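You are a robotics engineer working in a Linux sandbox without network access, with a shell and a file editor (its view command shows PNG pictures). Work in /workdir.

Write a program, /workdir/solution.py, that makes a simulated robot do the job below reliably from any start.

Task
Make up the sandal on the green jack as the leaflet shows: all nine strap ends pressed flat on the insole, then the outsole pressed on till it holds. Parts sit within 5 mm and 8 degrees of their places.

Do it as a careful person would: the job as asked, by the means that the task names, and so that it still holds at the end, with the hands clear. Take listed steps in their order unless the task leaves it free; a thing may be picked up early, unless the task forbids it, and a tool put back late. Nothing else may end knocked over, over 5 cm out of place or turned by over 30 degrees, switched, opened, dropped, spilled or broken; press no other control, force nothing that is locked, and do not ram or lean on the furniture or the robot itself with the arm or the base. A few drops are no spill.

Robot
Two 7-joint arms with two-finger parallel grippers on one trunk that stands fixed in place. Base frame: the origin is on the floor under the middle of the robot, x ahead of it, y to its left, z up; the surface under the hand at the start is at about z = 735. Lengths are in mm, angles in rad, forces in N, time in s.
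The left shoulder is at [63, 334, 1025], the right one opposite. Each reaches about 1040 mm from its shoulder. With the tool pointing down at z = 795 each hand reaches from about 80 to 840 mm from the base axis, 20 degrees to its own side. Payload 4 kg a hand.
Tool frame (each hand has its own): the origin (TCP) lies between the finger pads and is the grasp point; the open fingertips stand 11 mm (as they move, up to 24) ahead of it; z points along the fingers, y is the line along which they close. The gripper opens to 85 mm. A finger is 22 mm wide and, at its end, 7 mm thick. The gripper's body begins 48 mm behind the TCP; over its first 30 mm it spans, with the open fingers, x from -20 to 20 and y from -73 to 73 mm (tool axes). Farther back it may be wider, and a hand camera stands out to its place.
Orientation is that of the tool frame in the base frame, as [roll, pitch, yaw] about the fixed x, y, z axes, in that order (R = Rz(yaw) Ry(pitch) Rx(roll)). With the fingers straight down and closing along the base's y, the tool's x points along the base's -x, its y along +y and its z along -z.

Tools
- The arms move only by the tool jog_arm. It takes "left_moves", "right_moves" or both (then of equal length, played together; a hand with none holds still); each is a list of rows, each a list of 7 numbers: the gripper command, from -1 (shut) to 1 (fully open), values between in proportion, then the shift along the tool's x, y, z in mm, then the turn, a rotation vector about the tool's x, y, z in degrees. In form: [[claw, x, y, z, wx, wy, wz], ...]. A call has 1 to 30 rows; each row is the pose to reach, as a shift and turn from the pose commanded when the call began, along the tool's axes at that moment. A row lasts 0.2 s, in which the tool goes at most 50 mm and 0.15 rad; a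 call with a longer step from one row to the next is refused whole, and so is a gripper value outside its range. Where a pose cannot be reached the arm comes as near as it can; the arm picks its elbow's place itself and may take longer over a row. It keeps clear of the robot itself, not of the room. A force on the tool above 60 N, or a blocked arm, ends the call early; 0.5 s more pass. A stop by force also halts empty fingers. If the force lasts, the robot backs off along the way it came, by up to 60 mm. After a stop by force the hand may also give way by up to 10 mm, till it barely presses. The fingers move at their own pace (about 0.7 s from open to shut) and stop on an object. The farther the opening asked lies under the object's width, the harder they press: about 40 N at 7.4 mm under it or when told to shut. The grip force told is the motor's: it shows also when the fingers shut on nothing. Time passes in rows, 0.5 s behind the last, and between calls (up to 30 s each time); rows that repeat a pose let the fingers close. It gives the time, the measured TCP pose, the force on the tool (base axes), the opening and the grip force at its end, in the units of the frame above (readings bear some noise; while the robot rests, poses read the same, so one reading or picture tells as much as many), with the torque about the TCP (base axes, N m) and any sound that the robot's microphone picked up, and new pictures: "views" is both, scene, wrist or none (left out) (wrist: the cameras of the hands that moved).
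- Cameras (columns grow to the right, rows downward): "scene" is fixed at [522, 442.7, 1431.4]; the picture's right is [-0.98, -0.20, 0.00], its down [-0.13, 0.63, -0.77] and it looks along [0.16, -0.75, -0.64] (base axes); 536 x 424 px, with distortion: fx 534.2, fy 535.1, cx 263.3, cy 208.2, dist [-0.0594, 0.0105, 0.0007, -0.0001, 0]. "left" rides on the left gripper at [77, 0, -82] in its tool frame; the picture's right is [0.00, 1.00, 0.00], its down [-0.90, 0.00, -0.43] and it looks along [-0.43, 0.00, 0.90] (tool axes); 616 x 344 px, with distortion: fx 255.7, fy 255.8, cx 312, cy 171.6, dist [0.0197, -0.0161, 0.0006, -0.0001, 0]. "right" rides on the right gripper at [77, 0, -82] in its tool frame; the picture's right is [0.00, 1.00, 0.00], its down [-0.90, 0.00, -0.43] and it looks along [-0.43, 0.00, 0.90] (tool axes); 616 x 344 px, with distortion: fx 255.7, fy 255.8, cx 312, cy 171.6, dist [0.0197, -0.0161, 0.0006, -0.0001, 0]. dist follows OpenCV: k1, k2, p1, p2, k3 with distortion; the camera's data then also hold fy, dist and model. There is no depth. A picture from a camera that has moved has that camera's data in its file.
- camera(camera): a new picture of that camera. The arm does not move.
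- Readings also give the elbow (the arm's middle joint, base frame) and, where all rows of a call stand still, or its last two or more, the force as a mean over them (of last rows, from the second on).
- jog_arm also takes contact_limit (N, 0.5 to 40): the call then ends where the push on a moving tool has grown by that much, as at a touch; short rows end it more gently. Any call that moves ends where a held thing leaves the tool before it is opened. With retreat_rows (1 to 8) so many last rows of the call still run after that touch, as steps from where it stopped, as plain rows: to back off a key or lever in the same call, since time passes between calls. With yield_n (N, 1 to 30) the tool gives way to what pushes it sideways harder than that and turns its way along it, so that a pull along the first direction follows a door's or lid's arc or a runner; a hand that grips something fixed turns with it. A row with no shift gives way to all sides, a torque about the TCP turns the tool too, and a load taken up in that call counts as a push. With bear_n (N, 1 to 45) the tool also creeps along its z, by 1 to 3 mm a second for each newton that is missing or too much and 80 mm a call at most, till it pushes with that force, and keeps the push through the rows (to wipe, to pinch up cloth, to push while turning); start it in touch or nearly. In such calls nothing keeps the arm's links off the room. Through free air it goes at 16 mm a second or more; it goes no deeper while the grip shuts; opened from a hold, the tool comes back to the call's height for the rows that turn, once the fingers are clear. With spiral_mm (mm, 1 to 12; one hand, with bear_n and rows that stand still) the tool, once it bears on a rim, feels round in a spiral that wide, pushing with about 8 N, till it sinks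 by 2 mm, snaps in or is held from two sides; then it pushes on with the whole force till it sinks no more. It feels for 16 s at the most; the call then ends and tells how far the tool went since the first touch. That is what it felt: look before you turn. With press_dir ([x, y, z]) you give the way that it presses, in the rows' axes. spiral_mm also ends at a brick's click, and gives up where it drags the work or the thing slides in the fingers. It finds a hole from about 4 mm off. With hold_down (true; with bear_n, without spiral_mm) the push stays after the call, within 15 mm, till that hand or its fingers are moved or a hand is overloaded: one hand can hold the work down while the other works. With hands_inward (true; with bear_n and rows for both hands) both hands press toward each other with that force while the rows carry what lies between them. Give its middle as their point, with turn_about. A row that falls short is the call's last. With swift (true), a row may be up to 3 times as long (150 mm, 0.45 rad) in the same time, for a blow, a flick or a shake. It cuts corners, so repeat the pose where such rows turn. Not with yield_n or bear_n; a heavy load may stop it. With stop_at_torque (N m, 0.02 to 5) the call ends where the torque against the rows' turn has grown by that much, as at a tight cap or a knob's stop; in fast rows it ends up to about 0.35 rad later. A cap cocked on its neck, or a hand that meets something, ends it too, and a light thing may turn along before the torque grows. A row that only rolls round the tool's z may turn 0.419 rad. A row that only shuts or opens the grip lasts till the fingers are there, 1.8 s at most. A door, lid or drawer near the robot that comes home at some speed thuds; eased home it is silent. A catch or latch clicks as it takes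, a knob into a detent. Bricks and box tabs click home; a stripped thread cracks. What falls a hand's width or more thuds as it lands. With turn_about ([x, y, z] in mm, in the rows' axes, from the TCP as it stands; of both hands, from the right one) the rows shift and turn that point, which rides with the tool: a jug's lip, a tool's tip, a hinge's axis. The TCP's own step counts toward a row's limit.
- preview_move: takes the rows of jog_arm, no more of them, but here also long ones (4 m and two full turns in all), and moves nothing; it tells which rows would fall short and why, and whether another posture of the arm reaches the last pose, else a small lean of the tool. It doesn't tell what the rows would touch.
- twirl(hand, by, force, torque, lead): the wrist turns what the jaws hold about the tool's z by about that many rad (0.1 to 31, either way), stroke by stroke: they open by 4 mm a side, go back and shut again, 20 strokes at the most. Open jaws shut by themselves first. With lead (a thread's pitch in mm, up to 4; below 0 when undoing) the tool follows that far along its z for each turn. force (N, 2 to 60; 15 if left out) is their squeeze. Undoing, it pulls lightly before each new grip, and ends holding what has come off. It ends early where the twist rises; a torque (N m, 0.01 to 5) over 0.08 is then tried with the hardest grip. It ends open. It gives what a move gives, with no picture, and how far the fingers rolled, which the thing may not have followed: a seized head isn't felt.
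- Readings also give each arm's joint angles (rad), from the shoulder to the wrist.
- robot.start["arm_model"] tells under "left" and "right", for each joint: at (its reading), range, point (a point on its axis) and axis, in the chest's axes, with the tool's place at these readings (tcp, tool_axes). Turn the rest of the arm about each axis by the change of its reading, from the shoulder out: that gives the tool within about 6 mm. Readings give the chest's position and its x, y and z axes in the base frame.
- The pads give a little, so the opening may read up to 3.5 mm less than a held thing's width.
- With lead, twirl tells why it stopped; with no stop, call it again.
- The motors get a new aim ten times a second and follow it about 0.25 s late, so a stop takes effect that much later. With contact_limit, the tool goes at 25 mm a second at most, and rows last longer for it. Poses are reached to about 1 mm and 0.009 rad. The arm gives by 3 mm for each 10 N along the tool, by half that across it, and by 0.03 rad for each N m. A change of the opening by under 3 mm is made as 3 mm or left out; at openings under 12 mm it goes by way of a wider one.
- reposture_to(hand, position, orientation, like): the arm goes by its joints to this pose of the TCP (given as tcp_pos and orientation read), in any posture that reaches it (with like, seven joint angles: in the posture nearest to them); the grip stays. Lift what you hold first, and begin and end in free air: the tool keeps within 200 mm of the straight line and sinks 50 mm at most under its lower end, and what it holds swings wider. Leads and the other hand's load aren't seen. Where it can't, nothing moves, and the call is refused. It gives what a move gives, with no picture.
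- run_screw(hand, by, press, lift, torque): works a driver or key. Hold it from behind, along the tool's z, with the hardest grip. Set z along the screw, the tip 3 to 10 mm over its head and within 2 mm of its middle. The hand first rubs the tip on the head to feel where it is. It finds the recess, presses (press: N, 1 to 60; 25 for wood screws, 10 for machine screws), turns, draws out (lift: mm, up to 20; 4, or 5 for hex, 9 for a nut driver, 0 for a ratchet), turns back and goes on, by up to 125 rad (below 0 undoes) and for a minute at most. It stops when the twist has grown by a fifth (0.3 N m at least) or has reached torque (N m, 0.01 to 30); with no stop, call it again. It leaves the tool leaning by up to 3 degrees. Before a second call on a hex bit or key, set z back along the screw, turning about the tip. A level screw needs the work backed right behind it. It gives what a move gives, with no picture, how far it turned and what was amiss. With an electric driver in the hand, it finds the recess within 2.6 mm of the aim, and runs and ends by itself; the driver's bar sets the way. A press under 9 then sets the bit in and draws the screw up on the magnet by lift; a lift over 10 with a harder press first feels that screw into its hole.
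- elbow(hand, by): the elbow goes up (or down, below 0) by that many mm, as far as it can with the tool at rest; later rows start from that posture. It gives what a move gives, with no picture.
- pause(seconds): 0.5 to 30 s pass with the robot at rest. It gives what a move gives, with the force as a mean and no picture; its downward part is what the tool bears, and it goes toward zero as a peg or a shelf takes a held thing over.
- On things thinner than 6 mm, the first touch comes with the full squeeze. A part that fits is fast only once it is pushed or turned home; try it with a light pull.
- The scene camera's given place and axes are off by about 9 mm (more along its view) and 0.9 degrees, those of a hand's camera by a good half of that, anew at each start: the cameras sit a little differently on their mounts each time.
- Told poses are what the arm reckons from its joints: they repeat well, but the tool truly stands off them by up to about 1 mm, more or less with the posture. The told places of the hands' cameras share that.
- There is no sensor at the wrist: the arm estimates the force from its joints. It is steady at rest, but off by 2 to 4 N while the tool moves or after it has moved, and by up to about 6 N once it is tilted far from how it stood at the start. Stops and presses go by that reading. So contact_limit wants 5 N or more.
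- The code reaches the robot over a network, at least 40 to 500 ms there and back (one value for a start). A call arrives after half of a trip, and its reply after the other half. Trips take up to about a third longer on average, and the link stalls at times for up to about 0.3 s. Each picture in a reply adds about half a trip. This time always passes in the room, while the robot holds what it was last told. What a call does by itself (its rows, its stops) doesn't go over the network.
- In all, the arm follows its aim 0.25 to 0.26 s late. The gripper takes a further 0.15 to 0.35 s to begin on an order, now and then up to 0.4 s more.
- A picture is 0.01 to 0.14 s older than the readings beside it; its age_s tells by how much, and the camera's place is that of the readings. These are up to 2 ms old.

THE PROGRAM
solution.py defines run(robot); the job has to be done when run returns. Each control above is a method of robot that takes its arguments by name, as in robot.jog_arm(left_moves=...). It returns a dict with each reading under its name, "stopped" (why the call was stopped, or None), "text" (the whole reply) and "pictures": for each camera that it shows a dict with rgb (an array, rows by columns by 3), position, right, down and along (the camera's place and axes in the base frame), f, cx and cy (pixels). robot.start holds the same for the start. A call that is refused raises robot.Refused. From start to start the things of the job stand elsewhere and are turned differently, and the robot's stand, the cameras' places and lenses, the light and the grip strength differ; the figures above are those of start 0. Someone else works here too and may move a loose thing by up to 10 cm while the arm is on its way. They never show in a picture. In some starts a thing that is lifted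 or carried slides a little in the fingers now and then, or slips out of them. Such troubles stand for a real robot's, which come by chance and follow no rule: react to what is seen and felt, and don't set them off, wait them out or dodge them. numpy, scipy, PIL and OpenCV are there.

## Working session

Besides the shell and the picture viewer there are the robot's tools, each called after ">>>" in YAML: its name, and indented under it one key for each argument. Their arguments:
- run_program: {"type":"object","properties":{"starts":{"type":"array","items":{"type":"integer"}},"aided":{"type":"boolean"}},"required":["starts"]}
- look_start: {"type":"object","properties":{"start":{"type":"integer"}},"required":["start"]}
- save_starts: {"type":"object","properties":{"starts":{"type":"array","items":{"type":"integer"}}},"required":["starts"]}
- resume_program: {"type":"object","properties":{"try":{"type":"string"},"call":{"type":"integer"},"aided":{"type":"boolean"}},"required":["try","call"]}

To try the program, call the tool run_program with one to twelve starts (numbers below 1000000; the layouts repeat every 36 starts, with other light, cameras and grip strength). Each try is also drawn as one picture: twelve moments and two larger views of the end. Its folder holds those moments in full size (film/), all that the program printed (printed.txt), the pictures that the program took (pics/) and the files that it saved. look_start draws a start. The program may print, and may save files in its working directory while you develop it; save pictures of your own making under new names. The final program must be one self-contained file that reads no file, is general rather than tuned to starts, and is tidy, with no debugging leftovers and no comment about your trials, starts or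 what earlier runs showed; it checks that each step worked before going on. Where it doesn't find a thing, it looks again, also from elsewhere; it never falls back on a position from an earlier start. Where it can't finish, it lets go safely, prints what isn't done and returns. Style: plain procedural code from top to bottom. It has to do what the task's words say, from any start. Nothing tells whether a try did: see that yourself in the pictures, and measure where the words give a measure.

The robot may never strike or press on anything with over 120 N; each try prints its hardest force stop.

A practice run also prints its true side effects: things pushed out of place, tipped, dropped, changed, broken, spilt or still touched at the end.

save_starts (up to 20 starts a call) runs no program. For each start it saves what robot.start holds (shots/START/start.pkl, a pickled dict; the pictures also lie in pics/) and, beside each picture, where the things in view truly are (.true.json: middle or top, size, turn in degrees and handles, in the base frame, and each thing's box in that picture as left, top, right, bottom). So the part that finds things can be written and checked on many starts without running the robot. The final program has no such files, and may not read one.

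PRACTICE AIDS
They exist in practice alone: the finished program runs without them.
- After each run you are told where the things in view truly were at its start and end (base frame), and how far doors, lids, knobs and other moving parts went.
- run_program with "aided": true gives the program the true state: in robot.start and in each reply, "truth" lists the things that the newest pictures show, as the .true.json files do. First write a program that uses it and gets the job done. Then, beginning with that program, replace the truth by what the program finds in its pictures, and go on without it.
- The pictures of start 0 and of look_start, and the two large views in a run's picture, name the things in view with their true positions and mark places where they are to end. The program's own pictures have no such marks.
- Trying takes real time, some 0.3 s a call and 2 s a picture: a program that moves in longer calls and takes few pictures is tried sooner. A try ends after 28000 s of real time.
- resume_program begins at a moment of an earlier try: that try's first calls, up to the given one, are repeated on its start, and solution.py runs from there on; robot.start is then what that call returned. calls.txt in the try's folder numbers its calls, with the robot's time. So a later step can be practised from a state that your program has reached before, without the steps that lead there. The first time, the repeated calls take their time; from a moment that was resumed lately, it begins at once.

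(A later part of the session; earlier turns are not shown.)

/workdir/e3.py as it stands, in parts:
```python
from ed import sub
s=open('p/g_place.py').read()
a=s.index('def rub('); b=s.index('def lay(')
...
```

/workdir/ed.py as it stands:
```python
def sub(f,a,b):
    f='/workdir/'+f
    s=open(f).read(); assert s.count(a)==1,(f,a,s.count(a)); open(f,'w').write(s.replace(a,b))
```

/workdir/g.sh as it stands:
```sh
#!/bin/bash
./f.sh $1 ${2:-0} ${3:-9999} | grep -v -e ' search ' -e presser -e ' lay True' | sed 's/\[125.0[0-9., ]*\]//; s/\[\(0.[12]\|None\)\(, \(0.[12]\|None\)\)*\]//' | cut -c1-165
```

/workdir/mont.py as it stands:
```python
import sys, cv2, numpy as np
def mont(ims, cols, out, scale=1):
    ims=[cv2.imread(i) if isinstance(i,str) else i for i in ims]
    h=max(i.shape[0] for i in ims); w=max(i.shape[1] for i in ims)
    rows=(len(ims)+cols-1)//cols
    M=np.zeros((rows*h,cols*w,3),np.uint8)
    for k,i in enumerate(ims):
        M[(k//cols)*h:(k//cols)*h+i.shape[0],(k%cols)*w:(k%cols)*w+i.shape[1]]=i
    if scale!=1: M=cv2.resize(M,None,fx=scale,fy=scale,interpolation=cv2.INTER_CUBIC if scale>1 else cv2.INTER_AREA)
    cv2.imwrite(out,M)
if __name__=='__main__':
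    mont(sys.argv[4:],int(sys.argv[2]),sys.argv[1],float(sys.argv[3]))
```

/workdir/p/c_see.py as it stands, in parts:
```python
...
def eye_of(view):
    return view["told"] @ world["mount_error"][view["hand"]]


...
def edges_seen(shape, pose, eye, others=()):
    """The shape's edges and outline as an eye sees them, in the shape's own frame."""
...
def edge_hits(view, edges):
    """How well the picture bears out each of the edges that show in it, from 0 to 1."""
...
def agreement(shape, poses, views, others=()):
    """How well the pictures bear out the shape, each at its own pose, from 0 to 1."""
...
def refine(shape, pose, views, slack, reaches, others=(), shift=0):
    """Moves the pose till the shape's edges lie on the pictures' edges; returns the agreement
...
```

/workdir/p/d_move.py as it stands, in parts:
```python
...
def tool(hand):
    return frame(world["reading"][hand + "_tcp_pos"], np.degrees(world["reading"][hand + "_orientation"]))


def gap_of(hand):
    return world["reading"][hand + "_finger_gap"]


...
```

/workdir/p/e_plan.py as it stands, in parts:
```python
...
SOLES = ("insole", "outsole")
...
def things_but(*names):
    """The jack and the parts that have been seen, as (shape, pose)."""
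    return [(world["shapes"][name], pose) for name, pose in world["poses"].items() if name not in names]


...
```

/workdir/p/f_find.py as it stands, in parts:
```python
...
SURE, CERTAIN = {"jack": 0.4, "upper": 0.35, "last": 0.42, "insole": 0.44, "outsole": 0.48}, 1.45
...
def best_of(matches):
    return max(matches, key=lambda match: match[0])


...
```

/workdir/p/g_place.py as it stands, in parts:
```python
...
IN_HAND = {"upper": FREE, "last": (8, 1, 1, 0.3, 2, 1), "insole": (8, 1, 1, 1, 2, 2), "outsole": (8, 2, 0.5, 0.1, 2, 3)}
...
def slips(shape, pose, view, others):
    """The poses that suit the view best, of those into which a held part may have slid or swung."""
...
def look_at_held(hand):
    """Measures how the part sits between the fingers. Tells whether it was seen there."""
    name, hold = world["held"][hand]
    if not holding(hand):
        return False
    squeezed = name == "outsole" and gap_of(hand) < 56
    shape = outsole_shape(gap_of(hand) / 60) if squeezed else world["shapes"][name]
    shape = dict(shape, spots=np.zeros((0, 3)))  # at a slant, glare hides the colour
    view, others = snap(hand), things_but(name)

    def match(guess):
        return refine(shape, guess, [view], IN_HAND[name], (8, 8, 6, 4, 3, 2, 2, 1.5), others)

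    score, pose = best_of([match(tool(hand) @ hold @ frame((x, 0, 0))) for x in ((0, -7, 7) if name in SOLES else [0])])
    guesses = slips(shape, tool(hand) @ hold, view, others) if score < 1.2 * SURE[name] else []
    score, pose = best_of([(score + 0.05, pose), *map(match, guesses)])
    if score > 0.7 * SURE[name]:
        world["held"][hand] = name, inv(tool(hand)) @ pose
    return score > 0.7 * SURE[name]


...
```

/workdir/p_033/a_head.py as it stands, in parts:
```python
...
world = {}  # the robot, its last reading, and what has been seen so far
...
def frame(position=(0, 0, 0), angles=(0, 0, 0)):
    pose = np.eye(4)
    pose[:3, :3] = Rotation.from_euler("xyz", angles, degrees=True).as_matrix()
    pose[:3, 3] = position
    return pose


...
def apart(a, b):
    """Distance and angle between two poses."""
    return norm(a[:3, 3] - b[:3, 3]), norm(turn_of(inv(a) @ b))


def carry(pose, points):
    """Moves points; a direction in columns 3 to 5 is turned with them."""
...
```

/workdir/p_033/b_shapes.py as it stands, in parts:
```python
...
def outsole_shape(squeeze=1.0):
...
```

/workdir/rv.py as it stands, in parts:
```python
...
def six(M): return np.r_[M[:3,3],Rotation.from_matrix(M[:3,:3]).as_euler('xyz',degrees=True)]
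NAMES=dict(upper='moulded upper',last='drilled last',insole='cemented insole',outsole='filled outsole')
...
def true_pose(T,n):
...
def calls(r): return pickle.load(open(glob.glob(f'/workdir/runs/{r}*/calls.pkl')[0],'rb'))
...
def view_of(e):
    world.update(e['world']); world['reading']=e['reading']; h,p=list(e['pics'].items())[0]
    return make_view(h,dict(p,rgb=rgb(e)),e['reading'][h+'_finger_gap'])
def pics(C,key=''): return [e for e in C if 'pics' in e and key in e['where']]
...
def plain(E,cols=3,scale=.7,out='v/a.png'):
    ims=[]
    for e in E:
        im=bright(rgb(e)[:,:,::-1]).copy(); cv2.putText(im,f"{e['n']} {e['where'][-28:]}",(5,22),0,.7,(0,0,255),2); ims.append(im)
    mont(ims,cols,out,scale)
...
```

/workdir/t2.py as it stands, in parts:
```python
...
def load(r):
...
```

```bash
cd /workdir && cat p/c_see.py
```

```text
# ------------------------------------------------------------------------------ seeing

def camera_pose(picture):
    pose = frame(picture["position"])
    axes = np.c_[picture["right"], picture["down"], picture["along"]]
    pose[:3, :3] = Rotation.from_matrix(axes).as_matrix()
    return pose


def make_view(hand, picture, gap):
    lens = np.array([[picture["f"], 0, picture["cx"]], [0, picture.get("fy", picture["f"]), picture["cy"]], [0, 0, 1]])
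    size = picture["rgb"].shape[1::-1]
    maps = cv2.initUndistortRectifyMap(lens, np.array(picture.get("dist", np.zeros(5))), None, lens, size, cv2.CV_32FC1)
    tone = cv2.GaussianBlur(12 * np.sqrt(picture["rgb"].astype(np.float32) + 4), (0, 0), 0.6)
    tone = cv2.remap(tone, *maps, cv2.INTER_CUBIC, borderMode=cv2.BORDER_REPLICATE)
    told = camera_pose(picture)
    return dict(hand=hand, lens=lens, tone=tone, told=told, tool=told @ inv(world["mount"][hand]), gap=gap)


def eye_of(view):
    return view["told"] @ world["mount_error"][view["hand"]]


def project(view, points):
    """Pixels of points in the base frame, and the points in the camera's frame."""
    local = carry(inv(eye_of(view)), points)
    depth = np.maximum(local[..., 2:], 1.0)
    return local[..., :2] / depth * view["lens"][[0, 1], [0, 1]] + view["lens"][:2, 2], local


def fingertip(gap):
    """How far the fingertips stand ahead of the TCP at an opening."""
    return np.interp(gap, [0, 14, 27, 42, 60, 72, 85], [24.0, 23.9, 23.2, 21.6, 18.6, 15.6, 11.4])


def finger_boxes(gap):
    """Each finger's pad, its back and its link, as boxes in the tool frame."""
    y, z = gap / 2, fingertip(gap)
    boxes = [(-11, 11, y, y + 7.5, z - 38, z), (-8, 8, y + 2, y + 12, z - 45, z - 4),
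             (-14, 14, y + 1, y + 32, z - 70, z - 39)]
    return boxes + [(x0, x1, -y1, -y0, z0, z1) for x0, x1, y0, y1, z0, z1 in boxes]


def open_pixels(view):
    """The pixels that no finger covers."""
    key = world["mount_error"][view["hand"]].tobytes()
    if view.get("key") != key:
        free = np.zeros(view["tone"].shape[:2], np.uint8)
        free[3:-3, 3:-3] = 1
        for box in finger_boxes(view["gap"]):
            corners = np.stack(np.meshgrid(box[:2], box[2:4], box[4:]), -1).reshape(-1, 3)
            hull = cv2.convexHull(project(view, carry(view["tool"], corners))[0].astype(np.int32))
            cv2.fillConvexPoly(free, hull, 0)
        margin = 3 if view["hand"] in world["jack"] else 16
        view.update(key=key, free=cv2.erode(free, np.ones((2 * margin + 1,) * 2, np.uint8)))
    return view["free"]


def sample(image, pixels, method=cv2.INTER_LINEAR):
    pixels = np.asarray(pixels, np.float32)
    if pixels.ndim == 2:
        return sample(image, pixels[None], method)[0] if len(pixels) else image[0, :0]
    return cv2.remap(image, pixels, None, method, borderMode=cv2.BORDER_CONSTANT)


def in_sight(points, eye, things):
    """Which points the eye sees past the things, given as (shape, pose)."""
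    seen, toward = np.ones(len(points), bool), unit(eye - points)
    steps = np.r_[np.arange(2.6, 90, 1.1), np.arange(90, 150, 2.0)].astype(np.float32)[:, None]
    for shape, pose in things:
        rays = carry(inv(pose), np.c_[points, toward][seen]).astype(np.float32)
        cells = (rays[:, None, :3] + (0.5 - shape["corner"]).astype(np.float32) + rays[:, None, 3:] * steps).astype(np.int32)
        index = np.ravel_multi_index(tuple(np.moveaxis(cells, -1, 0)), shape["grid"].shape, mode="clip")
        seen[seen] = ~shape["grid"].ravel()[index].any(1)
    return seen


def edges_seen(shape, pose, eye, others=()):
    """The shape's edges and outline as an eye sees them, in the shape's own frame."""
    skin, local = shape["skin"], carry(inv(pose), eye)
    facing = (skin[..., 3:] * (local - skin[..., :3])).sum(2)
    turning = facing[:, 0] * facing[:, 1] < 0
    share = abs(facing[turning, ::-1]) / abs(facing[turning]).sum(1, keepdims=True)
    rim = (skin[turning] * share[..., None]).sum(1)
    edges = np.vstack([shape["edges"], np.c_[rim[:, :3], unit(np.cross(rim[:, 3:], local - rim[:, :3]))]])
    return edges[in_sight(carry(pose, edges[:, :3]), eye, [(shape, pose), *others])]


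def edge_field(tone, blur):
    """Edge strength and direction; the angle is doubled, so both senses count alike."""
    dx, dy = [cv2.Sobel(tone, cv2.CV_32F, *order, scale=1 / 8) for order in ((1, 0), (0, 1))]
    field = np.dstack([(dx * dx - dy * dy).sum(2), 2 * (dx * dy).sum(2)])
    field /= (dx * dx + dy * dy).sum(2)[..., None] + 12
    return cv2.GaussianBlur(field, (0, 0), blur)


def edge_pixels(view, edges, masked=True):
    """Which edges show in the view, with their pixels and normals there."""
    pixels, local = project(view, edges[:, :3])
    along = project(view, edges[:, :3] + edges[:, 3:])[0] - pixels
    shown = (local[:, 2] > 30) & (norm(along, axis=1) * local[:, 2] > 0.25 * view["lens"][0, 0])
    free = open_pixels(view) if masked else np.ones(view["tone"].shape[:2], np.uint8)
    shown &= sample(free, pixels, cv2.INTER_NEAREST) > 0
    return shown, pixels[shown], unit(along[shown, ::-1] * (1, -1))


def doubled(normals):
    return np.c_[normals[:, 0] ** 2 - normals[:, 1] ** 2, 2 * normals[:, 0] * normals[:, 1]]


def best_shift(view, pixels, normals, reach):
    """The shift of at most reach pixels that lays the edges best on the picture's."""
    steps = np.arange(-reach, reach + 0.1, 1.5)
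    shifts = np.stack(np.meshgrid(steps, steps), -1).reshape(-1, 2)
    if "field" not in view:
        view["field"] = edge_field(view["tone"], 1.3)
    score = (sample(view["field"], pixels + shifts[:, None]) * doubled(normals)).sum((1, 2))
    return shifts[(score * (1 - 0.1 * norm(shifts, axis=1) / reach)).argmax()]


def nearest_edges(view, pixels, normals, reach):
    """For each pixel the offset along its normal to an edge of the picture, and a weight."""
    steps = np.arange(-reach - 1, reach + 1.01, 0.5)
    lines = pixels[:, None] + normals[:, None] * steps[:, None]
    sideways = normals[:, None, ::-1] * (1, -1)
    profile = sum(sample(view["tone"], lines + k * sideways, cv2.INTER_CUBIC) for k in (-1.2, 0, 1.2)) / 3
    slope = norm(profile[:, 2:] - profile[:, :-2], axis=2)
    before, here, after, steps = slope[:, :-2], slope[:, 1:-1], slope[:, 2:], steps[2:-2]
    score = np.where((here >= before) & (here > after), np.minimum(here, 25), 0) * np.exp(-(steps / reach) ** 2)
    best = np.arange(len(pixels)), score.argmax(1)
    bend = np.minimum(before[best] - 2 * here[best] + after[best], -1e-6)
    weight = np.clip((here[best] - 1.5) / 8, 0, 1) * (score[best] > 0)
    return np.where(weight > 0, steps[best[1]] + 0.25 * (before[best] - after[best]) / bend, 0), weight


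def edge_equations(view, edges, reach, shift=0, masked=True):
    """Offsets (pixels) from edges in the base frame to the picture's, their weights, and
    how each offset answers to a move of its point, in the base frame."""
    shown, pixels, normals = edge_pixels(view, edges, masked)
    if len(pixels) < 8:
        return np.zeros(len(edges), bool), np.zeros(0), np.zeros(0), np.zeros((0, 3))
    start = best_shift(view, pixels, normals, shift) if shift else np.zeros(2)
    offset, weight = nearest_edges(view, pixels + start, normals, reach)
    weight /= 1 + (offset / max(0.5, reach / 3)) ** 2
    local = project(view, edges[shown, :3])[1]
    pull = normals * view["lens"][[0, 1], [0, 1]] / local[:, 2:]
    pull = np.c_[pull, -(pull * local[:, :2]).sum(1) / local[:, 2]]
    return shown, offset + normals @ start, weight, pull @ eye_of(view)[:3, :3].T


def twist_rows(points, pull, pose):
    """How the offsets answer to a small shift and turn of the points, along the axes of pose."""
    return np.c_[pull @ pose[:3, :3], np.radians(np.cross(points - pose[:3, 3], pull)) @ pose[:3, :3]]


def white_balance(views):
    """The gains that take a camera's colour cast out, judged by the hand's grey finger pads."""
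    pads = list(product(range(-5, 9, 2), (-42.6, 42.6), range(-20, 1, 2)))
    tones = np.vstack([sample(view["tone"], project(view, carry(view["tool"], pads))[0]) for view in views])
    cast = np.log(np.median(tones, 0) / PAD_TINT)
    cast -= cast.mean()
    cast -= np.clip(cast, -0.02, 0.02)
    return np.exp(cast.max() - cast)


def colour_share(view, colour, pixels):
    """How well pixels suit a colour, from 0 to 1, whatever the light's strength."""
    tone = np.clip(sample(view["tone"], pixels) * world["gains"][view["hand"]], 20, 193)
    red, green, blue = np.moveaxis(2 * np.log(tone), -1, 0)
    warm, lemon = red - green, green - blue
    fits = {"green": np.minimum(0.02 - warm, lemon + 0.15) / 0.08,
            "yellow": np.minimum(lemon - 0.55, 0.6 - warm) / 0.15,
            "white": np.minimum(0.52 - abs(red - blue), 0.22 - abs(warm)) / 0.12,
            "pale": np.minimum(0.85 - abs(red - blue), warm + 0.08) / 0.15,
            "wood": np.minimum(lemon - 0.15, 0.55 - warm) / 0.1}
    return np.clip(fits[colour], 0, 1)


def colours_at(view, colour, points):
    """How well the points that show in the view suit the colour."""
    pixels = project(view, points)[0]
    return colour_share(view, colour, pixels)[sample(open_pixels(view), pixels, cv2.INTER_NEAREST) > 0]


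def edge_hits(view, edges):
    """How well the picture bears out each of the edges that show in it, from 0 to 1."""
    _, pixels, normals = edge_pixels(view, edges)
    if len(pixels) < 4:
        return np.zeros(0)
    if "sharp" not in view:
        view["sharp"] = edge_field(view["tone"], 0.6)
    offset, weight = nearest_edges(view, pixels, normals, 2)
    aligned = (unit(sample(view["sharp"], pixels)) * doubled(normals)).sum(1)
    return np.minimum(3 * weight, 1) * np.exp(-(offset / 1.2) ** 2) * np.clip(aligned, 0, 1)


def agreement(shape, poses, views, others=()):
    """How well the pictures bear out the shape, each at its own pose, from 0 to 1."""
    hits, colours = [], []
    for pose, view in zip(poses, views):
        eye, spots = eye_of(view)[:3, 3], carry(pose, shape["spots"])
        hits.append(edge_hits(view, carry(pose, edges_seen(shape, pose, eye, others))))
        colours.append(colours_at(view, shape["colour"], spots[in_sight(spots, eye, others)]))
    hits, colours = np.hstack(hits), np.hstack(colours)
    tint = min(1.0, 0.2 + 1.6 * colours.mean()) if len(colours) else 1.0
    return hits.sum() / (len(hits) + 20) * tint


FREE = (20, 20, 20, 20, 20, 20)
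LEVEL = (20, 20, 0.01, 0.005, 0.005, 20)
COARSE = (6, 6, 4, 4, 3, 3, 2, 2, 1.5)
FINE = (3, 3, 2, 2, 1.5, 1.5)


def refine(shape, pose, views, slack, reaches, others=(), shift=0):
    """Moves the pose till the shape's edges lie on the pictures' edges; returns the agreement
    and the pose. slack tells how far it may go along and about its own axes. Each view has
    a little play, as the arm stands slightly off its told pose."""
    stiffness = np.diag(1 / np.square([*slack, *[0.4] * 3 * len(views)]))
    gone = np.zeros(len(stiffness))
    plays = 6 + np.arange(3 * len(views)).reshape(-1, 3)
    for k, reach in enumerate(reaches):
        if k % 3 == 0:
            seen = [edges_seen(shape, pose, eye_of(view)[:3, 3], others) for view in views]
        left, right = stiffness.copy(), -stiffness @ gone
        for view, edges, play in zip(views, seen, plays):
            edges, own = carry(frame(gone[play]) @ pose, edges), np.r_[:6, play]
            shown, offset, weight, pull = edge_equations(view, edges, reach, shift if k == 0 else 0)
            rows = np.c_[twist_rows(edges[shown, :3], pull, pose), pull]
            left[np.ix_(own, own)] += rows.T * weight @ rows
            right[own] += rows.T * weight @ offset
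        step = np.linalg.solve(left, right)
        gone += step
        pose = pose @ twist(step[:3], step[3:6])
    return agreement(shape, [frame(gone[play]) @ pose for play in plays], views, others), pose


def hunt(shape, views, lies, middle, reach, cell, count):
    """Likely poses of the shape within reach (x, y) of middle, at any yaw, in any of the
    lies (poses without x, y and yaw). The pictures are laid onto a stack of level planes,
    where the edges that all views agree on add up."""
    half = np.ceil(np.divide(reach, cell)).astype(int)
    rim, layer = int(100 / cell), 2 * cell
    xs, ys = [middle[k] + cell * np.arange(-half[k] - rim, half[k] + rim + 1) for k in (0, 1)]
    ground = np.stack(np.meshgrid(xs, ys), -1)
    templates = []
    for lie in lies:
        edges = carry(lie, edges_seen(shape, lie, lie[:3, 3] + (0, 0, 400)))
        edges = edges[abs(edges[:, 5]) < 0.75]
        templates.append(edges[::1 + len(edges) // 220])
    heights = np.concatenate([edges[:, 2] for edges in templates])
    bins = np.arange(8) * np.pi / 4
    planes = np.zeros((round(np.ptp(heights) / layer) + 1, 8, len(ys), len(xs)), np.int8)
    for k in np.unique(np.round((heights - heights.min()) / layer).astype(int)):
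        points = np.dstack([ground, np.full(ground.shape[:2], heights.min() + k * layer)])
        total, votes = 0, 0.7
        for view in views:
            pixels, local = project(view, points)
            free = cv2.erode(sample(open_pixels(view), pixels, cv2.INTER_NEAREST), np.ones((3, 3), np.uint8))
            weight = free * unit(local)[..., 2].astype(np.float32)
            total = total + edge_field(sample(view["tone"], pixels), 0.5) * weight[..., None]
            votes = votes + weight
        total = total / votes[..., None]
        total = total - cv2.GaussianBlur(total, (0, 0), 2)
        planes[k] = np.moveaxis(total @ [np.cos(bins), np.sin(bins)] * 100, -1, 0)
    windows = np.lib.stride_tricks.sliding_window_view(planes, (2 * half[1] + 1, 2 * half[0] + 1), (2, 3))
    found = []
    for lie, template in zip(lies, templates):
        level = np.round((template[:, 2] - heights.min()) / layer).astype(int)
        for yaw in np.arange(0, 360, 2 * cell):
            turn = frame(angles=(0, 0, yaw))
            edges = carry(turn, template)
            direction = np.round(np.arctan2(edges[:, 3], -edges[:, 4]) * 8 / np.pi).astype(int) % 8
            column, row = (np.round(edges[:, :2] / cell).astype(int) + rim).T
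            score = windows[level, direction, row, column].sum(0, dtype=np.int16) / (len(edges) + 20)
            for _ in range(3):
                row, column = np.unravel_index(score.argmax(), score.shape)
                found.append((score[row, column], xs[column + rim], ys[row + rim], turn @ lie))
                score[max(0, row - 8):row + 9, max(0, column - 8):column + 9] = -1
    poses = []
    for _, x, y, pose in sorted(found, key=lambda hit: -hit[0])[:1500]:
        pose = frame((x, y, 0)) @ pose
        if not any(norm(pose[:3, 3] - other[:3, 3]) < 10 and apart(pose, other)[1] < 20 for other in poses):
            poses.append(pose)
        if len(poses) == count:
            break
    return poses


def finger_edges(side):
    """Edges of one wide open finger in the tool frame."""
    return np.vstack([line(np.multiply(a, (1, side, 1)), np.multiply(b, (1, side, 1)), 1.5) for a, b in FINGER_LINES])


def calibrate(hand, jack, views, blended):
    """Fits the jack's pose and the way the hand's camera sits on its mount, from views of
    the jack and from a blend of many views, in which only the hand's own fingers are sharp."""
    shape, gone = world["shapes"]["jack"], np.zeros(12)
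    world["mount_error"][hand] = np.eye(4)
    for reach, shift in [(4, 20), (4, 14), (4, 8), (4, 0), (3, 0), (3, 0), (2, 0), (2, 0), (1.5, 0), (1.5, 0)]:
        stiffness = np.diag(1 / np.square([*LEVEL, 3, 3, 6, *[0.02 if shift > 10 else 0.3] * 3]))
        left, right = stiffness.copy(), -stiffness @ gone
        sets = [(view, carry(jack, edges_seen(shape, jack, eye_of(view)[:3, 3])), True) for view in views]
        sets += [(blended, carry(blended["tool"], finger_edges(side)), False) for side in (-1, 1)] * 3
        for view, edges, on_jack in sets:
            shown, offset, weight, pull = edge_equations(view, edges, reach, shift, on_jack)
            points = edges[shown, :3]
            rows = np.c_[twist_rows(points, pull, jack) * on_jack, -twist_rows(points, pull, eye_of(view))]
            left += rows.T * weight @ rows
            right += rows.T * weight @ offset
        step = np.linalg.solve(left, right)
        gone += step
        jack = jack @ twist(step[:3], step[3:6])
        world["mount_error"][hand] = twist(gone[6:9], gone[9:])
    return jack
```

```bash
cd /workdir && export OMP_NUM_THREADS=1 OPENBLAS_NUM_THREADS=1; cat > t.py <<'E'
exec(open("rv.py").read())
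C=calls("038_start112")
E=[e for e in pics(C) if e['n'] in (65,68,71,74,96,98)]
plain(E,2,.8)
for e in E:
    v=view_of(e); name,hold=world['held']['left']
    shape=dict(outsole_shape(44.3/60),spots=np.zeros((0,3)))
    T=true_pose(e['truth'],'outsole')
    for g in (tool('left')@hold,T):
        s,p=refine(shape,g,[v],IN_HAND[name],(8,8,6,4,3,2,2,1.5),things_but(name))
        print(e['n'],round(s,2),six(inv(T)@p), round(agreement(shape,[g],[v]),2), len(edge_hits(v,carry(g,edges_seen(shape,g,eye_of(v)[:3,3])))))
E
python t.py
```

```text
65 0.46 [ 0.1 -0.5 -0.2 -0.  -0.6  0.9] 0.21 101
65 0.46 [ 0.2 -0.5  0.  -0.  -0.6  0.9] 0.31 102
68 0.48 [ 0.3 -0.4 -0.1  0.1  0.3  0.9] 0.42 102
68 0.44 [-0.6 -0.3 -0.1 -0.   0.5  0.1] 0.36 100
71 0.04 [-16.6   0.2  10.3  -0.2   0.2   1.7] 0.02 75
71 0.09 [ 0.8 -0.1 -0.  -0.  -0.1 -0.2] 0.06 16
74 0.01 [ 5.2  3.  11.4 -0.2  0.7 -2. ] 0.01 32
74 0.01 [-1.3  0.2 -0.1 -0.  -0.1 -0. ] 0.0 56
96 0.37 [ 1.2 -0.6 -0.1  0.1 -0.7 -0.1] 0.3 99
96 0.5 [ 0.7 -0.5 -0.1 -0.  -0.3  0.4] 0.28 100
98 0.4 [ 6.1 -0.   1.1  0.1  0.1 -0.3] 0.16 87
98 0.59 [ 1.1 -0.   0.3  0.   0.2  1. ] 0.28 103
```

View /workdir/v/a.png

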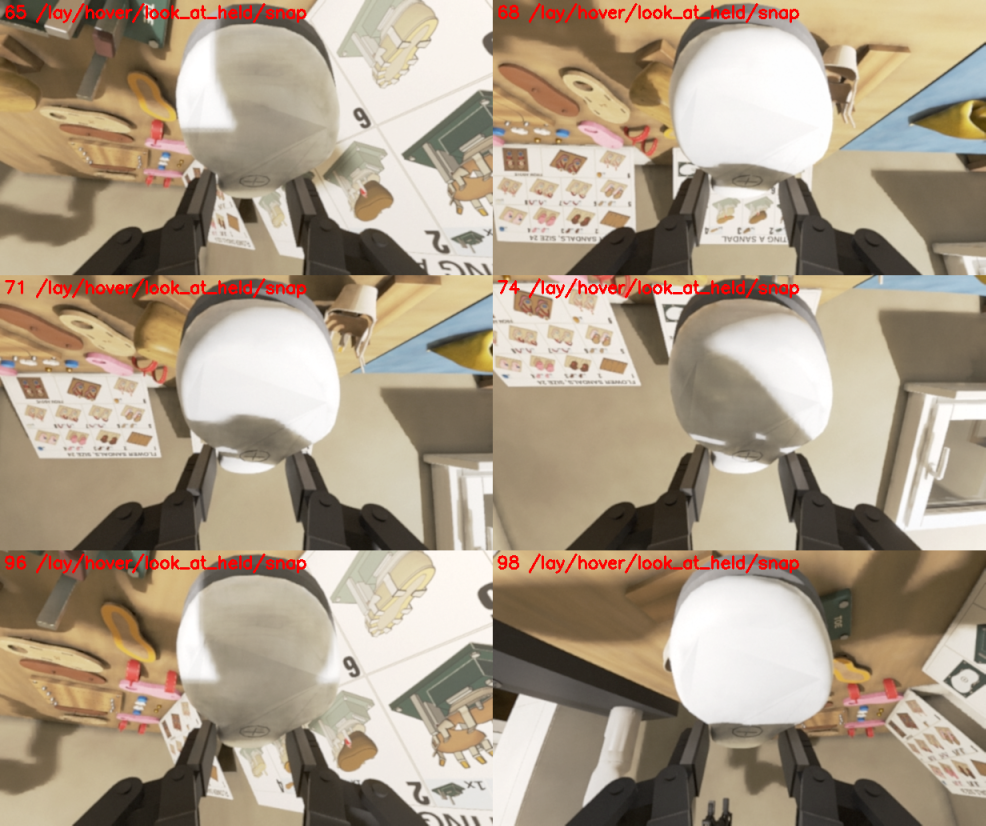

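```bash
cd /workdir && export OMP_NUM_THREADS=1 OPENBLAS_NUM_THREADS=1; cat > t_slip.py <<'E'
exec(open("rv.py").read())
R=sorted(glob.glob('runs/0[23]*/calls.pkl'))
R=[r for r in R if int(r[5:8])>=25][int(sys.argv[1])::2]
for r in R:
  C=pickle.load(open(r,'rb'))
  for e in pics(C,'look_at_held'):
    try:
        v=view_of(e); hand=v['hand']; name,hold=world['held'][hand]
    except Exception as x: continue
    T=true_pose(e['truth'],name)
    if T is None: continue
    world['shapes']['upper']=UP1 if name=='outsole' and 'UP1' in globals() else world['shapes']['upper']
    sq = name == "outsole" and gap_of(hand) < 56
    shape=dict(outsole_shape(gap_of(hand)/60) if sq else world['shapes'][name],spots=np.zeros((0,3)))
    others=things_but(name)
    m=lambda g: refine(shape,g,[v],IN_HAND[name],(8,8,6,4,3,2,2,1.5),others)
    s,p=best_of([m(tool(hand)@hold@frame((x,0,0))) for x in ((0,-7,7) if name in SOLES else [0])])
    if s<1.2*SURE[name]:
        G=[m(g) for g in slips(shape,tool(hand)@hold,v,others)]
        if not G: continue
        s2,p2=best_of(G)
        if s2>s and max(apart(p,p2))>3:
            print(r[5:-10],e['n'],name,f"base {s:.2f} err {apart(p,T)[0]:.0f}/{apart(p,T)[1]:.0f} slip {s2:.2f} err {apart(p2,T)[0]:.0f}/{apart(p2,T)[1]:.0f} moved {apart(p2,tool(hand)@hold)[0]:.0f}/{apart(p2,tool(hand)@hold)[1]:.0f} tilt {e['truth'][NAMES[name]]['tilt']}",flush=True)
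E
(timeout 560 python t_slip.py 0 > o0.txt 2>&1 &) ; timeout 560 python t_slip.py 1 > o1.txt 2>&1; sleep 5; sort o0.txt o1.txt
```

```text
025_start0 276 outsole base 0.15 err 17/14 slip 0.48 err 7/5 moved 7/12 tilt 1
025_start31 94 last base 0.49 err 2/2 slip 0.57 err 2/2 moved 6/1 tilt 5
025_start4 298 outsole base 0.15 err 7/9 slip 0.52 err 2/1 moved 9/10 tilt 3
026_start1 126 insole base 0.35 err 3/4 slip 0.72 err 2/1 moved 4/8 tilt 1
027_start33 105 outsole base 0.53 err 1/1 slip 0.56 err 2/6 moved 2/8 tilt 3
027_start33 108 outsole base 0.57 err 1/3 slip 0.59 err 5/12 moved 5/11 tilt 3
027_start33 146 outsole base 0.53 err 0/3 slip 0.64 err 7/14 moved 7/17 tilt 1
027_start33 160 outsole base 0.56 err 4/10 slip 0.60 err 3/1 moved 7/11 tilt 3
027_start33 187 outsole base 0.57 err 1/1 slip 0.63 err 7/13 moved 7/15 tilt 3
027_start33 235 upper base 0.24 err 3/5 slip 0.57 err 1/1 moved 5/2 tilt 1
027_start33 64 outsole base 0.58 err 1/1 slip 0.66 err 7/13 moved 7/15 tilt 3
027_start33 78 outsole base 0.56 err 6/13 slip 0.61 err 3/6 moved 5/6 tilt 3
030_start32 66 insole base 0.25 err 4/5 slip 0.76 err 1/2 moved 4/7 tilt 1
031_start34 92 last base 0.50 err 1/3 slip 0.58 err 3/2 moved 3/2 tilt 0
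033_start22 63 upper base 0.12 err 24/24 slip 0.55 err 1/1 moved 23/26 tilt 26
033_start23 130 insole base 0.39 err 11/9 slip 0.72 err 1/1 moved 9/11 tilt 2
033_start25 96 last base 0.08 err 27/3 slip 0.55 err 1/29 moved 28/30 tilt 30
034_start29 167 insole base 0.46 err 16/10 slip 0.70 err 2/1 moved 11/13 tilt 0
034_start29 192 insole base 0.45 err 13/11 slip 0.65 err 1/1 moved 11/13 tilt 0
034_start29 217 insole base 0.37 err 6/5 slip 0.73 err 3/1 moved 6/7 tilt 0
034_start29 64 upper base 0.11 err 16/21 slip 0.56 err 1/1 moved 15/22 tilt 19
038_start112 68 outsole base 0.48 err 0/1 slip 0.53 err 20/18 moved 21/18 tilt 1
038_start112 71 outsole base 0.04 err 20/2 slip 0.36 err 12/20 moved 17/20 tilt 19
038_start112 74 outsole base 0.02 err 18/2 slip 0.10 err 11/26 moved 5/26 tilt 39
```

```bash
cd /workdir && export OMP_NUM_THREADS=1 OPENBLAS_NUM_THREADS=1; python - <<'E'
from ed import sub
sub('p/g_place.py','''    score, pose = best_of([(score + 0.05, pose), *map(match, guesses)])
    if score > 0.7 * SURE[name]:
        world["held"][hand] = name, inv(tool(hand)) @ pose
    return score > 0.7 * SURE[name]''','''    score, pose = best_of([(score, pose), *[slip for slip in map(match, guesses) if slip[0] > score + 0.15]])
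    if score > 0.62 * SURE[name]:
        world["held"][hand] = name, inv(tool(hand)) @ pose
    return score > 0.62 * SURE[name]''')
E
./g.sh 038_start110 120 180
```

```text
123 275s measure insole 0.85 rel [132.1 -112.9 16. -0.9 -0.2 -110.7] err [-0.4 0.3 1.3 -0.9 -0.2 -0.1] tilt 0
123 275s stopover right (array([390., -226., 741., 0., 0., 0.]), 'roll 0 pitch 30 yaw -6 flip 0 cost 8.0')
128 295s grip insole right True score 0.68 gap 42.8 42.7 roll 0 pitch 30 yaw -6 flip 0 cost 8.0
132 300s held True 0.66 gap 42.8 rel [125.5 -110.8 182.2 -0.5 0.2 -109.7] err [-0.9 -0.6 -0.5 -0.5 0.2 -0.1] tilt 0
134 305s held True 0.71 gap 42.8 rel [-270.2 -149.1 181.8 0.3 0.3 -12.6] err [-0.5 0.4 -0.9 0.3 0.3 0.] tilt 1
137 310s held True 0.70 gap 42.8 rel [-271.1 -148.3 42.5 -0.2 0. -12.4] err [-0.5 0.1 -1.2 -0.2 0. 0.2] tilt 1
140 313s place/bring/lay right stop: row 6 (right hand) dF  F [0.7, 1.7, -0.2] at [346.3, -225.8, 760.3] gap 42.8
149 334s measure insole 0.90 rel [-270. -148.8 1.8 -0.1 -0.6 -12.8] err [-0.3 -0.2 -0.9 -0.1 -0.6 -0.2] tilt 0
154 346s grip insole right True score 0.73 gap 43.7 42.4 roll 0 pitch 0 yaw -0 flip 0 cost -1.2
158 351s held True 0.73 gap 43.7 rel [-269.4 -149.4 181.5 0.3 1.4 -12.1] err [0.4 -0.6 -1.2 0.3 1.4 -0.5] tilt 0
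161 355s held True 0.69 gap 43.7 rel [5. 0. 180.9 -0.4 -0.4 0.6] err [0.7 -0.2 -1.8 -0.4 -0.4 -0.8] tilt 1
164 359s held True 0.77 gap 43.7 rel [5.8 0.3 150.5 0. -0.5 0.9] err [0.3 -0.7 -1.2 0. -0.5 0.5] tilt 1
167 363s place/bring/lay right stop: row 6 (right hand) dF  F [-1.0, 3.1, 1.3] at [580.2, -32.0, 870.6] gap 43.7
175 378s measure insole 0.84 rel [5.5 0.8 114.8 -0.3 -0.2 0.8] err [-0.1 -0.2 -0.9 -0.3 -0.2 -0.6] tilt 0
175 378s PLACED insole u[6.6 -2. 85.1 0.5] l[5.3 0. 81.7 -0.6] i[5.5 1. 115.7 1.4] 
```

```bash
cd /workdir && cat p/b_shapes.py
```

```text
# ------------------------------------------------------------------------------ shapes
# A shape has edges (point and tangent), a skin (mesh lines with normals, for the outlines of
# round parts), a voxel grid of its material with the distances to it, some points of its
# hull, and spots that show its colour.

ROOM = 15  # distances are told up to this

JACK_BOXES = [
    (-88.4, 88.4, -43.7, 43.7, 0, 14), (-71.8, 16.3, -28.5, 28.5, 14, 49.8),
    (-44.4, -2.9, -29, -23.2, 49.8, 56.7), (-44.4, -2.9, 23.2, 29, 49.8, 56.7),
    (-68.5, -61, -17.8, 17.8, 49.8, 56.7), (41.3, 54.7, -11.6, 11.6, 14, 73.1),
    (30.3, 41.9, -42.7, -36.3, 14, 105.4), (30.3, 41.9, 36.3, 42.7, 14, 105.4)]
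JACK_BOLT = [80.2, 35.9, 17.7, 5.0]
HAND_BOXES = [(-20, 20, -42, 42, -98, -48), (-12, 12, -70, 70, -90, -55), (-56, -20, -15, 15, -118, -79),
              (38, 102, -16, 16, -120, -76), (38, 86, -48, 48, -170, -140)]
FINGER_LINES = [
    [(-10.5, 42.6, -22), (-10.5, 42.6, 4)], [(-6, 42.5, 11.5), (6, 42.5, 11.5)],
    [(11, 44.2, -24), (11, 44.2, 8)], [(11, 49.3, -24), (11, 49.3, -8)], [(11, 43.5, 8.6), (11, 48, 8.6)]]
PAD_TINT = (1.045, 1.0, 0.92)  # of the finger pads over a wooden top

# An outline is its heel x, its toe x, and values of y round it from the toe on.
SOLE = [-71.3, 71.7, 7.2, 14.9, 20.7, 24.7, 27.3, 29.0, 29.3, 26.2, 20.6, 18.2, 20.2, 21.4, 19.9, 16.9, 12.6, 6.8,
        -0.3, -7.5, -13.2, -17.4, -20.5, -22.5, -23.2, -23.6, -25.8, -28.9, -29.6, -26.0, -19.9, -13.4, -7.1, -0.5]
LAST_LEVELS = [-31.5, -14, 0, 12, 24, 31.5]
LAST_CONE = [
    [-56.4, 3.8, -1.4, 6.4, 9.8, 11.6, 11.7, 11.3, 9.7, 5.6, -1.5, -8.3, -11.5, -12.8, -12.9, -12.6, -11.9, -8.9],
    [-63.7, 13.5, -0.1, 11.4, 16.2, 18.2, 18.8, 17.9, 14.5, 9.2, -0.4, -10.5, -16.4, -19.2, -20.0, -20.6, -18.3, -12.1],
    [-69.2, 36.6, 0.9, 14.5, 20.9, 22.5, 21.9, 22.3, 19.3, 12.4, -0.2, -13.3, -20.5, -24.0, -25.0, -25.2, -21.8, -13.6],
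    [-72.2, 65.7, 6.8, 19.9, 26.0, 26.9, 17.7, 17.6, 19.9, 12.3, -0.6, -13.1, -20.9, -22.9, -26.0, -29.3, -21.9, -7.8]]
LAST_INSETS = [-0.5, 2.2]
INSOLE_RIM = [0.3, 12.0]
OUTSOLE_LEVELS = [-7, -6.9, -3, 0, 3, 5.5, 6.9, 7]
OUTSOLE_INSETS = [10, 5, -1, -3.5, -3.9, -2.9, -1, 5]

CUP_LEVELS = [-33.9, -22.4, -11.0]
CUP_RINGS = [
    [[5.2, 1.3], [1.6, 10.5], [-10.3, 17.1], [-26.9, 18.6], [-44.0, 16.3], [-56.2, 11.2],
     [-60.1, 1.6], [-56.4, -7.6], [-44.4, -13.5], [-27.4, -14.4], [-10.3, -13.5], [1.6, -7.7]],
    [[14.8, 1.6], [9.6, 13.8], [-5.9, 21.7], [-26.5, 23.2], [-46.7, 20.1], [-60.9, 12.2],
     [-66.2, 1.1], [-61.0, -9.5], [-46.5, -17.2], [-26.6, -21.4], [-5.9, -19.0], [9.6, -11.0]],
    [[18.3, 1.2], [12.9, 17.5], [-3.8, 27.0], [-26.5, 26.4], [-48.3, 26.0], [-65.6, 15.8],
     [-70.5, 1.8], [-66.3, -12.2], [-50.4, -22.6], [-26.6, -26.0], [-2.6, -23.9], [12.6, -14.5]]]
VAMP_RIM = [[-1.7, -27.3], [20.5, -30.2], [40.6, -26.1], [55.1, -18.1], [70.5, -2.9], [72.4, 10.2],
            [69.3, 22.7], [51.0, 32.3], [31.2, 34.6], [17.4, 33.5], [-2.6, 25.4]]
VAMP_REAR = [[3.0, -26.0, 3.8], [12.0, -20.5, 0.8], [25.0, -10.6, -2.9], [28.3, 2.0, -0.4],
             [24.9, 13.3, -1.9], [12.0, 23.1, -0.4], [2.2, 26.3, 4.1]]
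VAMP_KEEL = [[45.3, 3.7, 1.3], [62.5, 8.5, 5.6]]
VAMP_TOP, FOLD_Z = 17.0, 34.5
# Straps in the leaflet's order: x and y of the fold, outward heading, width, end's length, foot z.
STRAPS = [(10.1, 33.9, 90, 12.3, 14.3, 14.5), (33, 34, 87, 12.3, 14.3, 14.5), (56.9, 30, 71, 12.3, 14.3, 14.5),
          (72.7, 9.7, 0, 12.3, 14.3, 14.5), (60, -13.6, -50, 12.3, 14.3, 14.5), (40, -26.5, -65, 12.3, 14.3, 14.5),
          (17.2, -30.6, -90, 12.3, 14.3, 14.5), (-26.2, -25.3, -90, 14.4, 17.7, -13), (-26.1, 28, 90, 14.4, 17.7, -13)]


def line(a, b, spacing=3.0):
    a, b = np.array(a, float), np.array(b, float)
    n = max(1, round(norm(b - a) / spacing))
    return np.c_[a + np.outer((np.arange(n) + 0.5) / n, b - a), np.tile(unit(b - a), (n, 1))]


def curve(points, closed=True):
    along = np.roll(points, -1, 0) - np.roll(points, 1, 0) if closed else np.gradient(points, axis=0)
    return np.c_[points, unit(along)]


def spline(knots, n, closed=False):
    knots = np.array(knots, float)
    if closed:
        loop = np.concatenate([knots, knots[:1]])
        return CubicSpline(np.arange(len(loop)), loop, bc_type="periodic")(np.arange(n) * len(knots) / n)
    return CubicSpline(np.arange(len(knots)), knots)(np.linspace(0, len(knots) - 1, n))


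def circle(x, y, z, radius, n):
    a = np.arange(n) * 2 * np.pi / n
    return curve(np.c_[x + radius * np.cos(a), y + radius * np.sin(a), np.full(n, z)])


def outline(numbers, z, n):
    heel, toe = numbers[:2]
    x = (heel + toe) / 2 + (toe - heel) / 2 * np.cos(np.arange(n) * 2 * np.pi / n)
    return np.c_[x, spline(numbers[2:], n, True), np.full(n, z)]


def inset(points, by, closed=True):
    return points + by * np.cross((0, 0, 1), curve(points, closed)[:, 3:])


def skin_of(net):
    normals = unit(np.cross(np.gradient(net, axis=1), np.gradient(net, axis=0)))
    return np.concatenate([net, normals], -1)


def mesh_lines(net):
    """Pairs of neighbouring points of a net, with their normals."""
    skin = skin_of(net)
    return np.concatenate([np.stack(pair, 2).reshape(-1, 2, 6)
                           for pair in ((skin[1:], skin[:-1]), (skin[::2, 1:], skin[::2, :-1]))])


def loft_fill(net):
    """Material inside a stack of outlines."""
    net = np.array([inset(ring, 0.8) for ring in net[1:-1]])
    across = np.roll(net[:, ::-1], 1, 1)
    return np.concatenate([net + (across - net) * u for u in np.linspace(0, 0.5, 40)]).reshape(-1, 3)


def box_edges(x0, x1, y0, y1, z0, z1):
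    corners = [(x0, y0), (x1, y0), (x1, y1), (x0, y1), (x0, y0)]
    edges = [line((*a, z), (*b, z), 5) for a, b in zip(corners, corners[1:]) for z in (z0, z1)]
    return np.vstack(edges + [line((*a, z0), (*a, z1), 6) for a in corners[:4]])


def box_fill(*box):
    steps = [np.arange(low + 0.7, high - 0.5, 0.9) for low, high in zip(box[::2], box[1::2])]
    return np.stack(np.meshgrid(*steps), -1).reshape(-1, 3)


def box_hull(box, spacing):
    steps = [np.linspace(low, high, 2 + int((high - low) / spacing)) for low, high in zip(box[::2], box[1::2])]
    points = np.stack(np.meshgrid(*steps), -1).reshape(-1, 3)
    return points[((points == box[::2]) | (points == box[1::2])).any(1)]


def make_shape(edges, fill, skin=np.zeros((0, 2, 6)), colour=None, spots=None):
    corner = fill.min(0) - ROOM
    cells = np.round(fill - corner).astype(int)
    grid = np.zeros(cells.max(0) + ROOM + 1, bool)
    grid[tuple(cells.T)] = True
    distance = distance_transform_edt(~grid).astype(np.float32)
    hull = np.argwhere(distance == 1) + corner
    return dict(edges=np.vstack(edges), skin=skin, grid=grid, corner=corner, distance=distance,
                hull=hull[::1 + len(hull) // 700], colour=colour, spots=spots)


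def jack_shape():
    x, y, z, radius = JACK_BOLT
    bolts = [circle(a * x, b * y, z, radius, 10) for a in (-1, 1) for b in (-1, 1)]
    spots = np.array([(x, y, 50 if x < 16 else 14) for x in (-50, -40, -10, 5, 62, 70) for y in (-16, 0, 16)])
    return make_shape([box_edges(*box) for box in JACK_BOXES] + bolts,
                      np.vstack([box_fill(*box) for box in JACK_BOXES]), colour="green", spots=spots)


def last_shape():
    def net(n, levels):
        rings = [outline(numbers, z, n) for numbers, z in zip(LAST_CONE, LAST_LEVELS)]
        rings += [inset(outline(SOLE, z, n), by) for by, z in zip(LAST_INSETS, LAST_LEVELS[4:])]
        return PchipInterpolator(LAST_LEVELS, rings)(np.linspace(LAST_LEVELS[0], LAST_LEVELS[-1], levels))

    coarse = net(120, 30)
    return make_shape([curve(coarse[-1]), curve(coarse[0])[::3]], loft_fill(net(300, 75)), mesh_lines(coarse),
                      "wood", inset(coarse[-1], 8)[::5])


def insole_shape():
    top = outline(SOLE, 2, 90)
    return make_shape([curve(inset(top, by)) for by in INSOLE_RIM],
                      loft_fill([outline(SOLE, z, 300) for z in range(-2, 3)]),
                      colour="yellow", spots=inset(top, 6.5)[::3])


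def outsole_shape(squeeze=1.0):
    def net(n, levels):
        rings = [inset(outline(SOLE, z, n), np.interp(z, OUTSOLE_LEVELS, OUTSOLE_INSETS)) for z in levels]
        return np.array(rings) * (1, squeeze, 1)

    return make_shape([np.zeros((0, 6))], loft_fill(net(300, np.linspace(-7, 7, 17))),
                      mesh_lines(net(120, OUTSOLE_LEVELS)), "white", net(30, [7])[0])


def strap_axes(strap):
    """Fold point, outward direction and crosswise direction of a strap."""
    x, y, heading = strap[:3]
    out = np.array([np.cos(np.radians(heading)), np.sin(np.radians(heading)), 0])
    return np.array([x, y, FOLD_Z]), out, np.cross((0, 0, 1), out)


def strap_end(strap, flat):
    """From the fold to the tip of a strap's end, lying flat or standing open."""
    return strap[4] * (-strap_axes(strap)[1] if flat else 0.574 * strap_axes(strap)[1] + (0, 0, 0.819))


def end_edges(strap, flat):
    fold, _, across = strap_axes(strap)
    tip, half = fold + strap_end(strap, flat), across * strap[3] / 2
    corners = [fold - half, tip - 0.7 * half, tip + 0.7 * half, fold + half]
    return np.vstack([line(a, b, 2.5) for a, b in zip(corners, corners[1:])])


def upper_shape(folded=()):
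    def cup(n, levels):
        return spline([np.c_[spline(ring, n, True), np.full(n, z)] for ring, z in zip(CUP_RINGS, CUP_LEVELS)], levels)

    def vamp(n, m):
        sides = spline(rim, 2 * n - 1)
        right, left = sides[:n, None], sides[::-1][:n, None]
        keel = spline([rear[4], *VAMP_KEEL, rim[5]], n)[:, None]
        u, middle = np.linspace(0, np.pi, m)[:, None], (right + left) / 2
        net = middle + (right - left) / 2 * np.cos(u) + (keel - middle) * np.sin(u) ** 0.8
        return (net + (spline(rear, m) - net[0]) * np.linspace(1, 0, n)[:, None, None] ** 3)[:-1]

    rim = np.c_[VAMP_RIM, np.full(len(VAMP_RIM), VAMP_TOP)]
    rear = np.vstack([rim[0], VAMP_REAR, rim[-1]])
    low, high = cup(72, 2)
    edges = [curve(high), curve(inset(high, 1.6)), curve(low)[::2], curve(inset(low, 1.6))[::2],
             curve(spline(rim, 60), False), curve(inset(spline(rim, 60), 1.9, False), False),
             curve(spline(rear, 30), False)]
    walls = np.vstack([*skin_of(cup(400, 50)), *skin_of(vamp(130, 200)[:, ::-1])])
    fill, spots = [walls[:, :3] - depth * walls[:, 3:] for depth in (0.7, 1.4)], []
    u, v = [a.reshape(-1, 1) for a in np.meshgrid(np.linspace(0, 1, 70), np.linspace(-0.9, 0.9, 22))]
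    for strap in STRAPS:
        fold, out, across = strap_axes(strap)
        half, foot = across * strap[3] / 2, np.array([*fold[:2], strap[5]])
        end = strap_end(strap, strap in folded)
        edges += [line(p - half, p + half, 4) for p in (foot, fold)] + [end_edges(strap, strap in folded)]
        edges += [line(foot + side, fold + side, 3.5) for side in (-half, half)]
        for thick, up in ((-0.4 * out, 0), (0.4 * out, 1.0 * (strap in folded))):
            fill += [foot + (fold - foot) * u + v * half + thick,
                     fold + end * u + v * half * (1 - 0.3 * u) + thick + (0, 0, up)]
        spots += [(foot + fold) / 2, (foot + 4 * fold) / 5]
    skin = np.vstack([mesh_lines(cup(60, 10)), mesh_lines(vamp(20, 24)[:, ::-1])])
    return make_shape(edges, np.vstack(fill), skin, "pale", np.array(spots))
```

```bash
cd /workdir && sed -i 's/0\.62 \* SURE/0.6 * SURE/' p/g_place.py && ./mk.sh hook.py && cat lg.sh && du -sh runs && df -h . | tail -1
```

```text
1507 solution.py
#!/bin/bash
# short log: only the unusual
for d in /workdir/runs/$1_start*; do echo "== $(basename $d) $(cat $d/printed.txt | tail -1 | cut -c1-120)"; python3 - $d <<'P'
import sys,re
L=open(sys.argv[1]+'/log.txt').read().split('\n')
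out=[]
for l in L:
    w=l.split()
    if len(w)<3: continue
    k=w[2]
    if k=='grip': out.append(f"{w[0]}:{w[3][0]}{w[4][0]}{'+' if w[5]=='True' else '-FAIL'}")
    elif k=='held':
        if w[3]!='True' or float(w[4])<.45: out.append(f"held{w[3][0]}{w[4]}")
    elif k=='lay' and w[3]=='False': out.append('LAYFAIL')
    elif k in('slid','PUT','stopover','WRONG','REFUSED','hook'): out.append(k)
    elif k=='fold': out.append(f'f{w[3]}@{w[4]}')
    elif k=='HOLDS': out.append('HOLDS'+w[3])
    elif k=='measure' and float(w[4])<.3: out.append(f'{w[0]}:low-{w[3][0]}')
    elif 'stop:' in l and 'force on the tool changed' not in l and 'stop:  sound' not in l: out.append(f"{w[0]}:STOP({l.split('): ')[1][:24] if '): ' in l else l})")
    elif k=='END': out.append(re.sub(r'\s+',' ',re.sub(r'\[(0\.2|None|, )*\]','',l.split('cpu')[0])))
print(' '.join(out))
P
done
3.8G	runs
/dev/vda        252G  5.4G   76G   7% /
```

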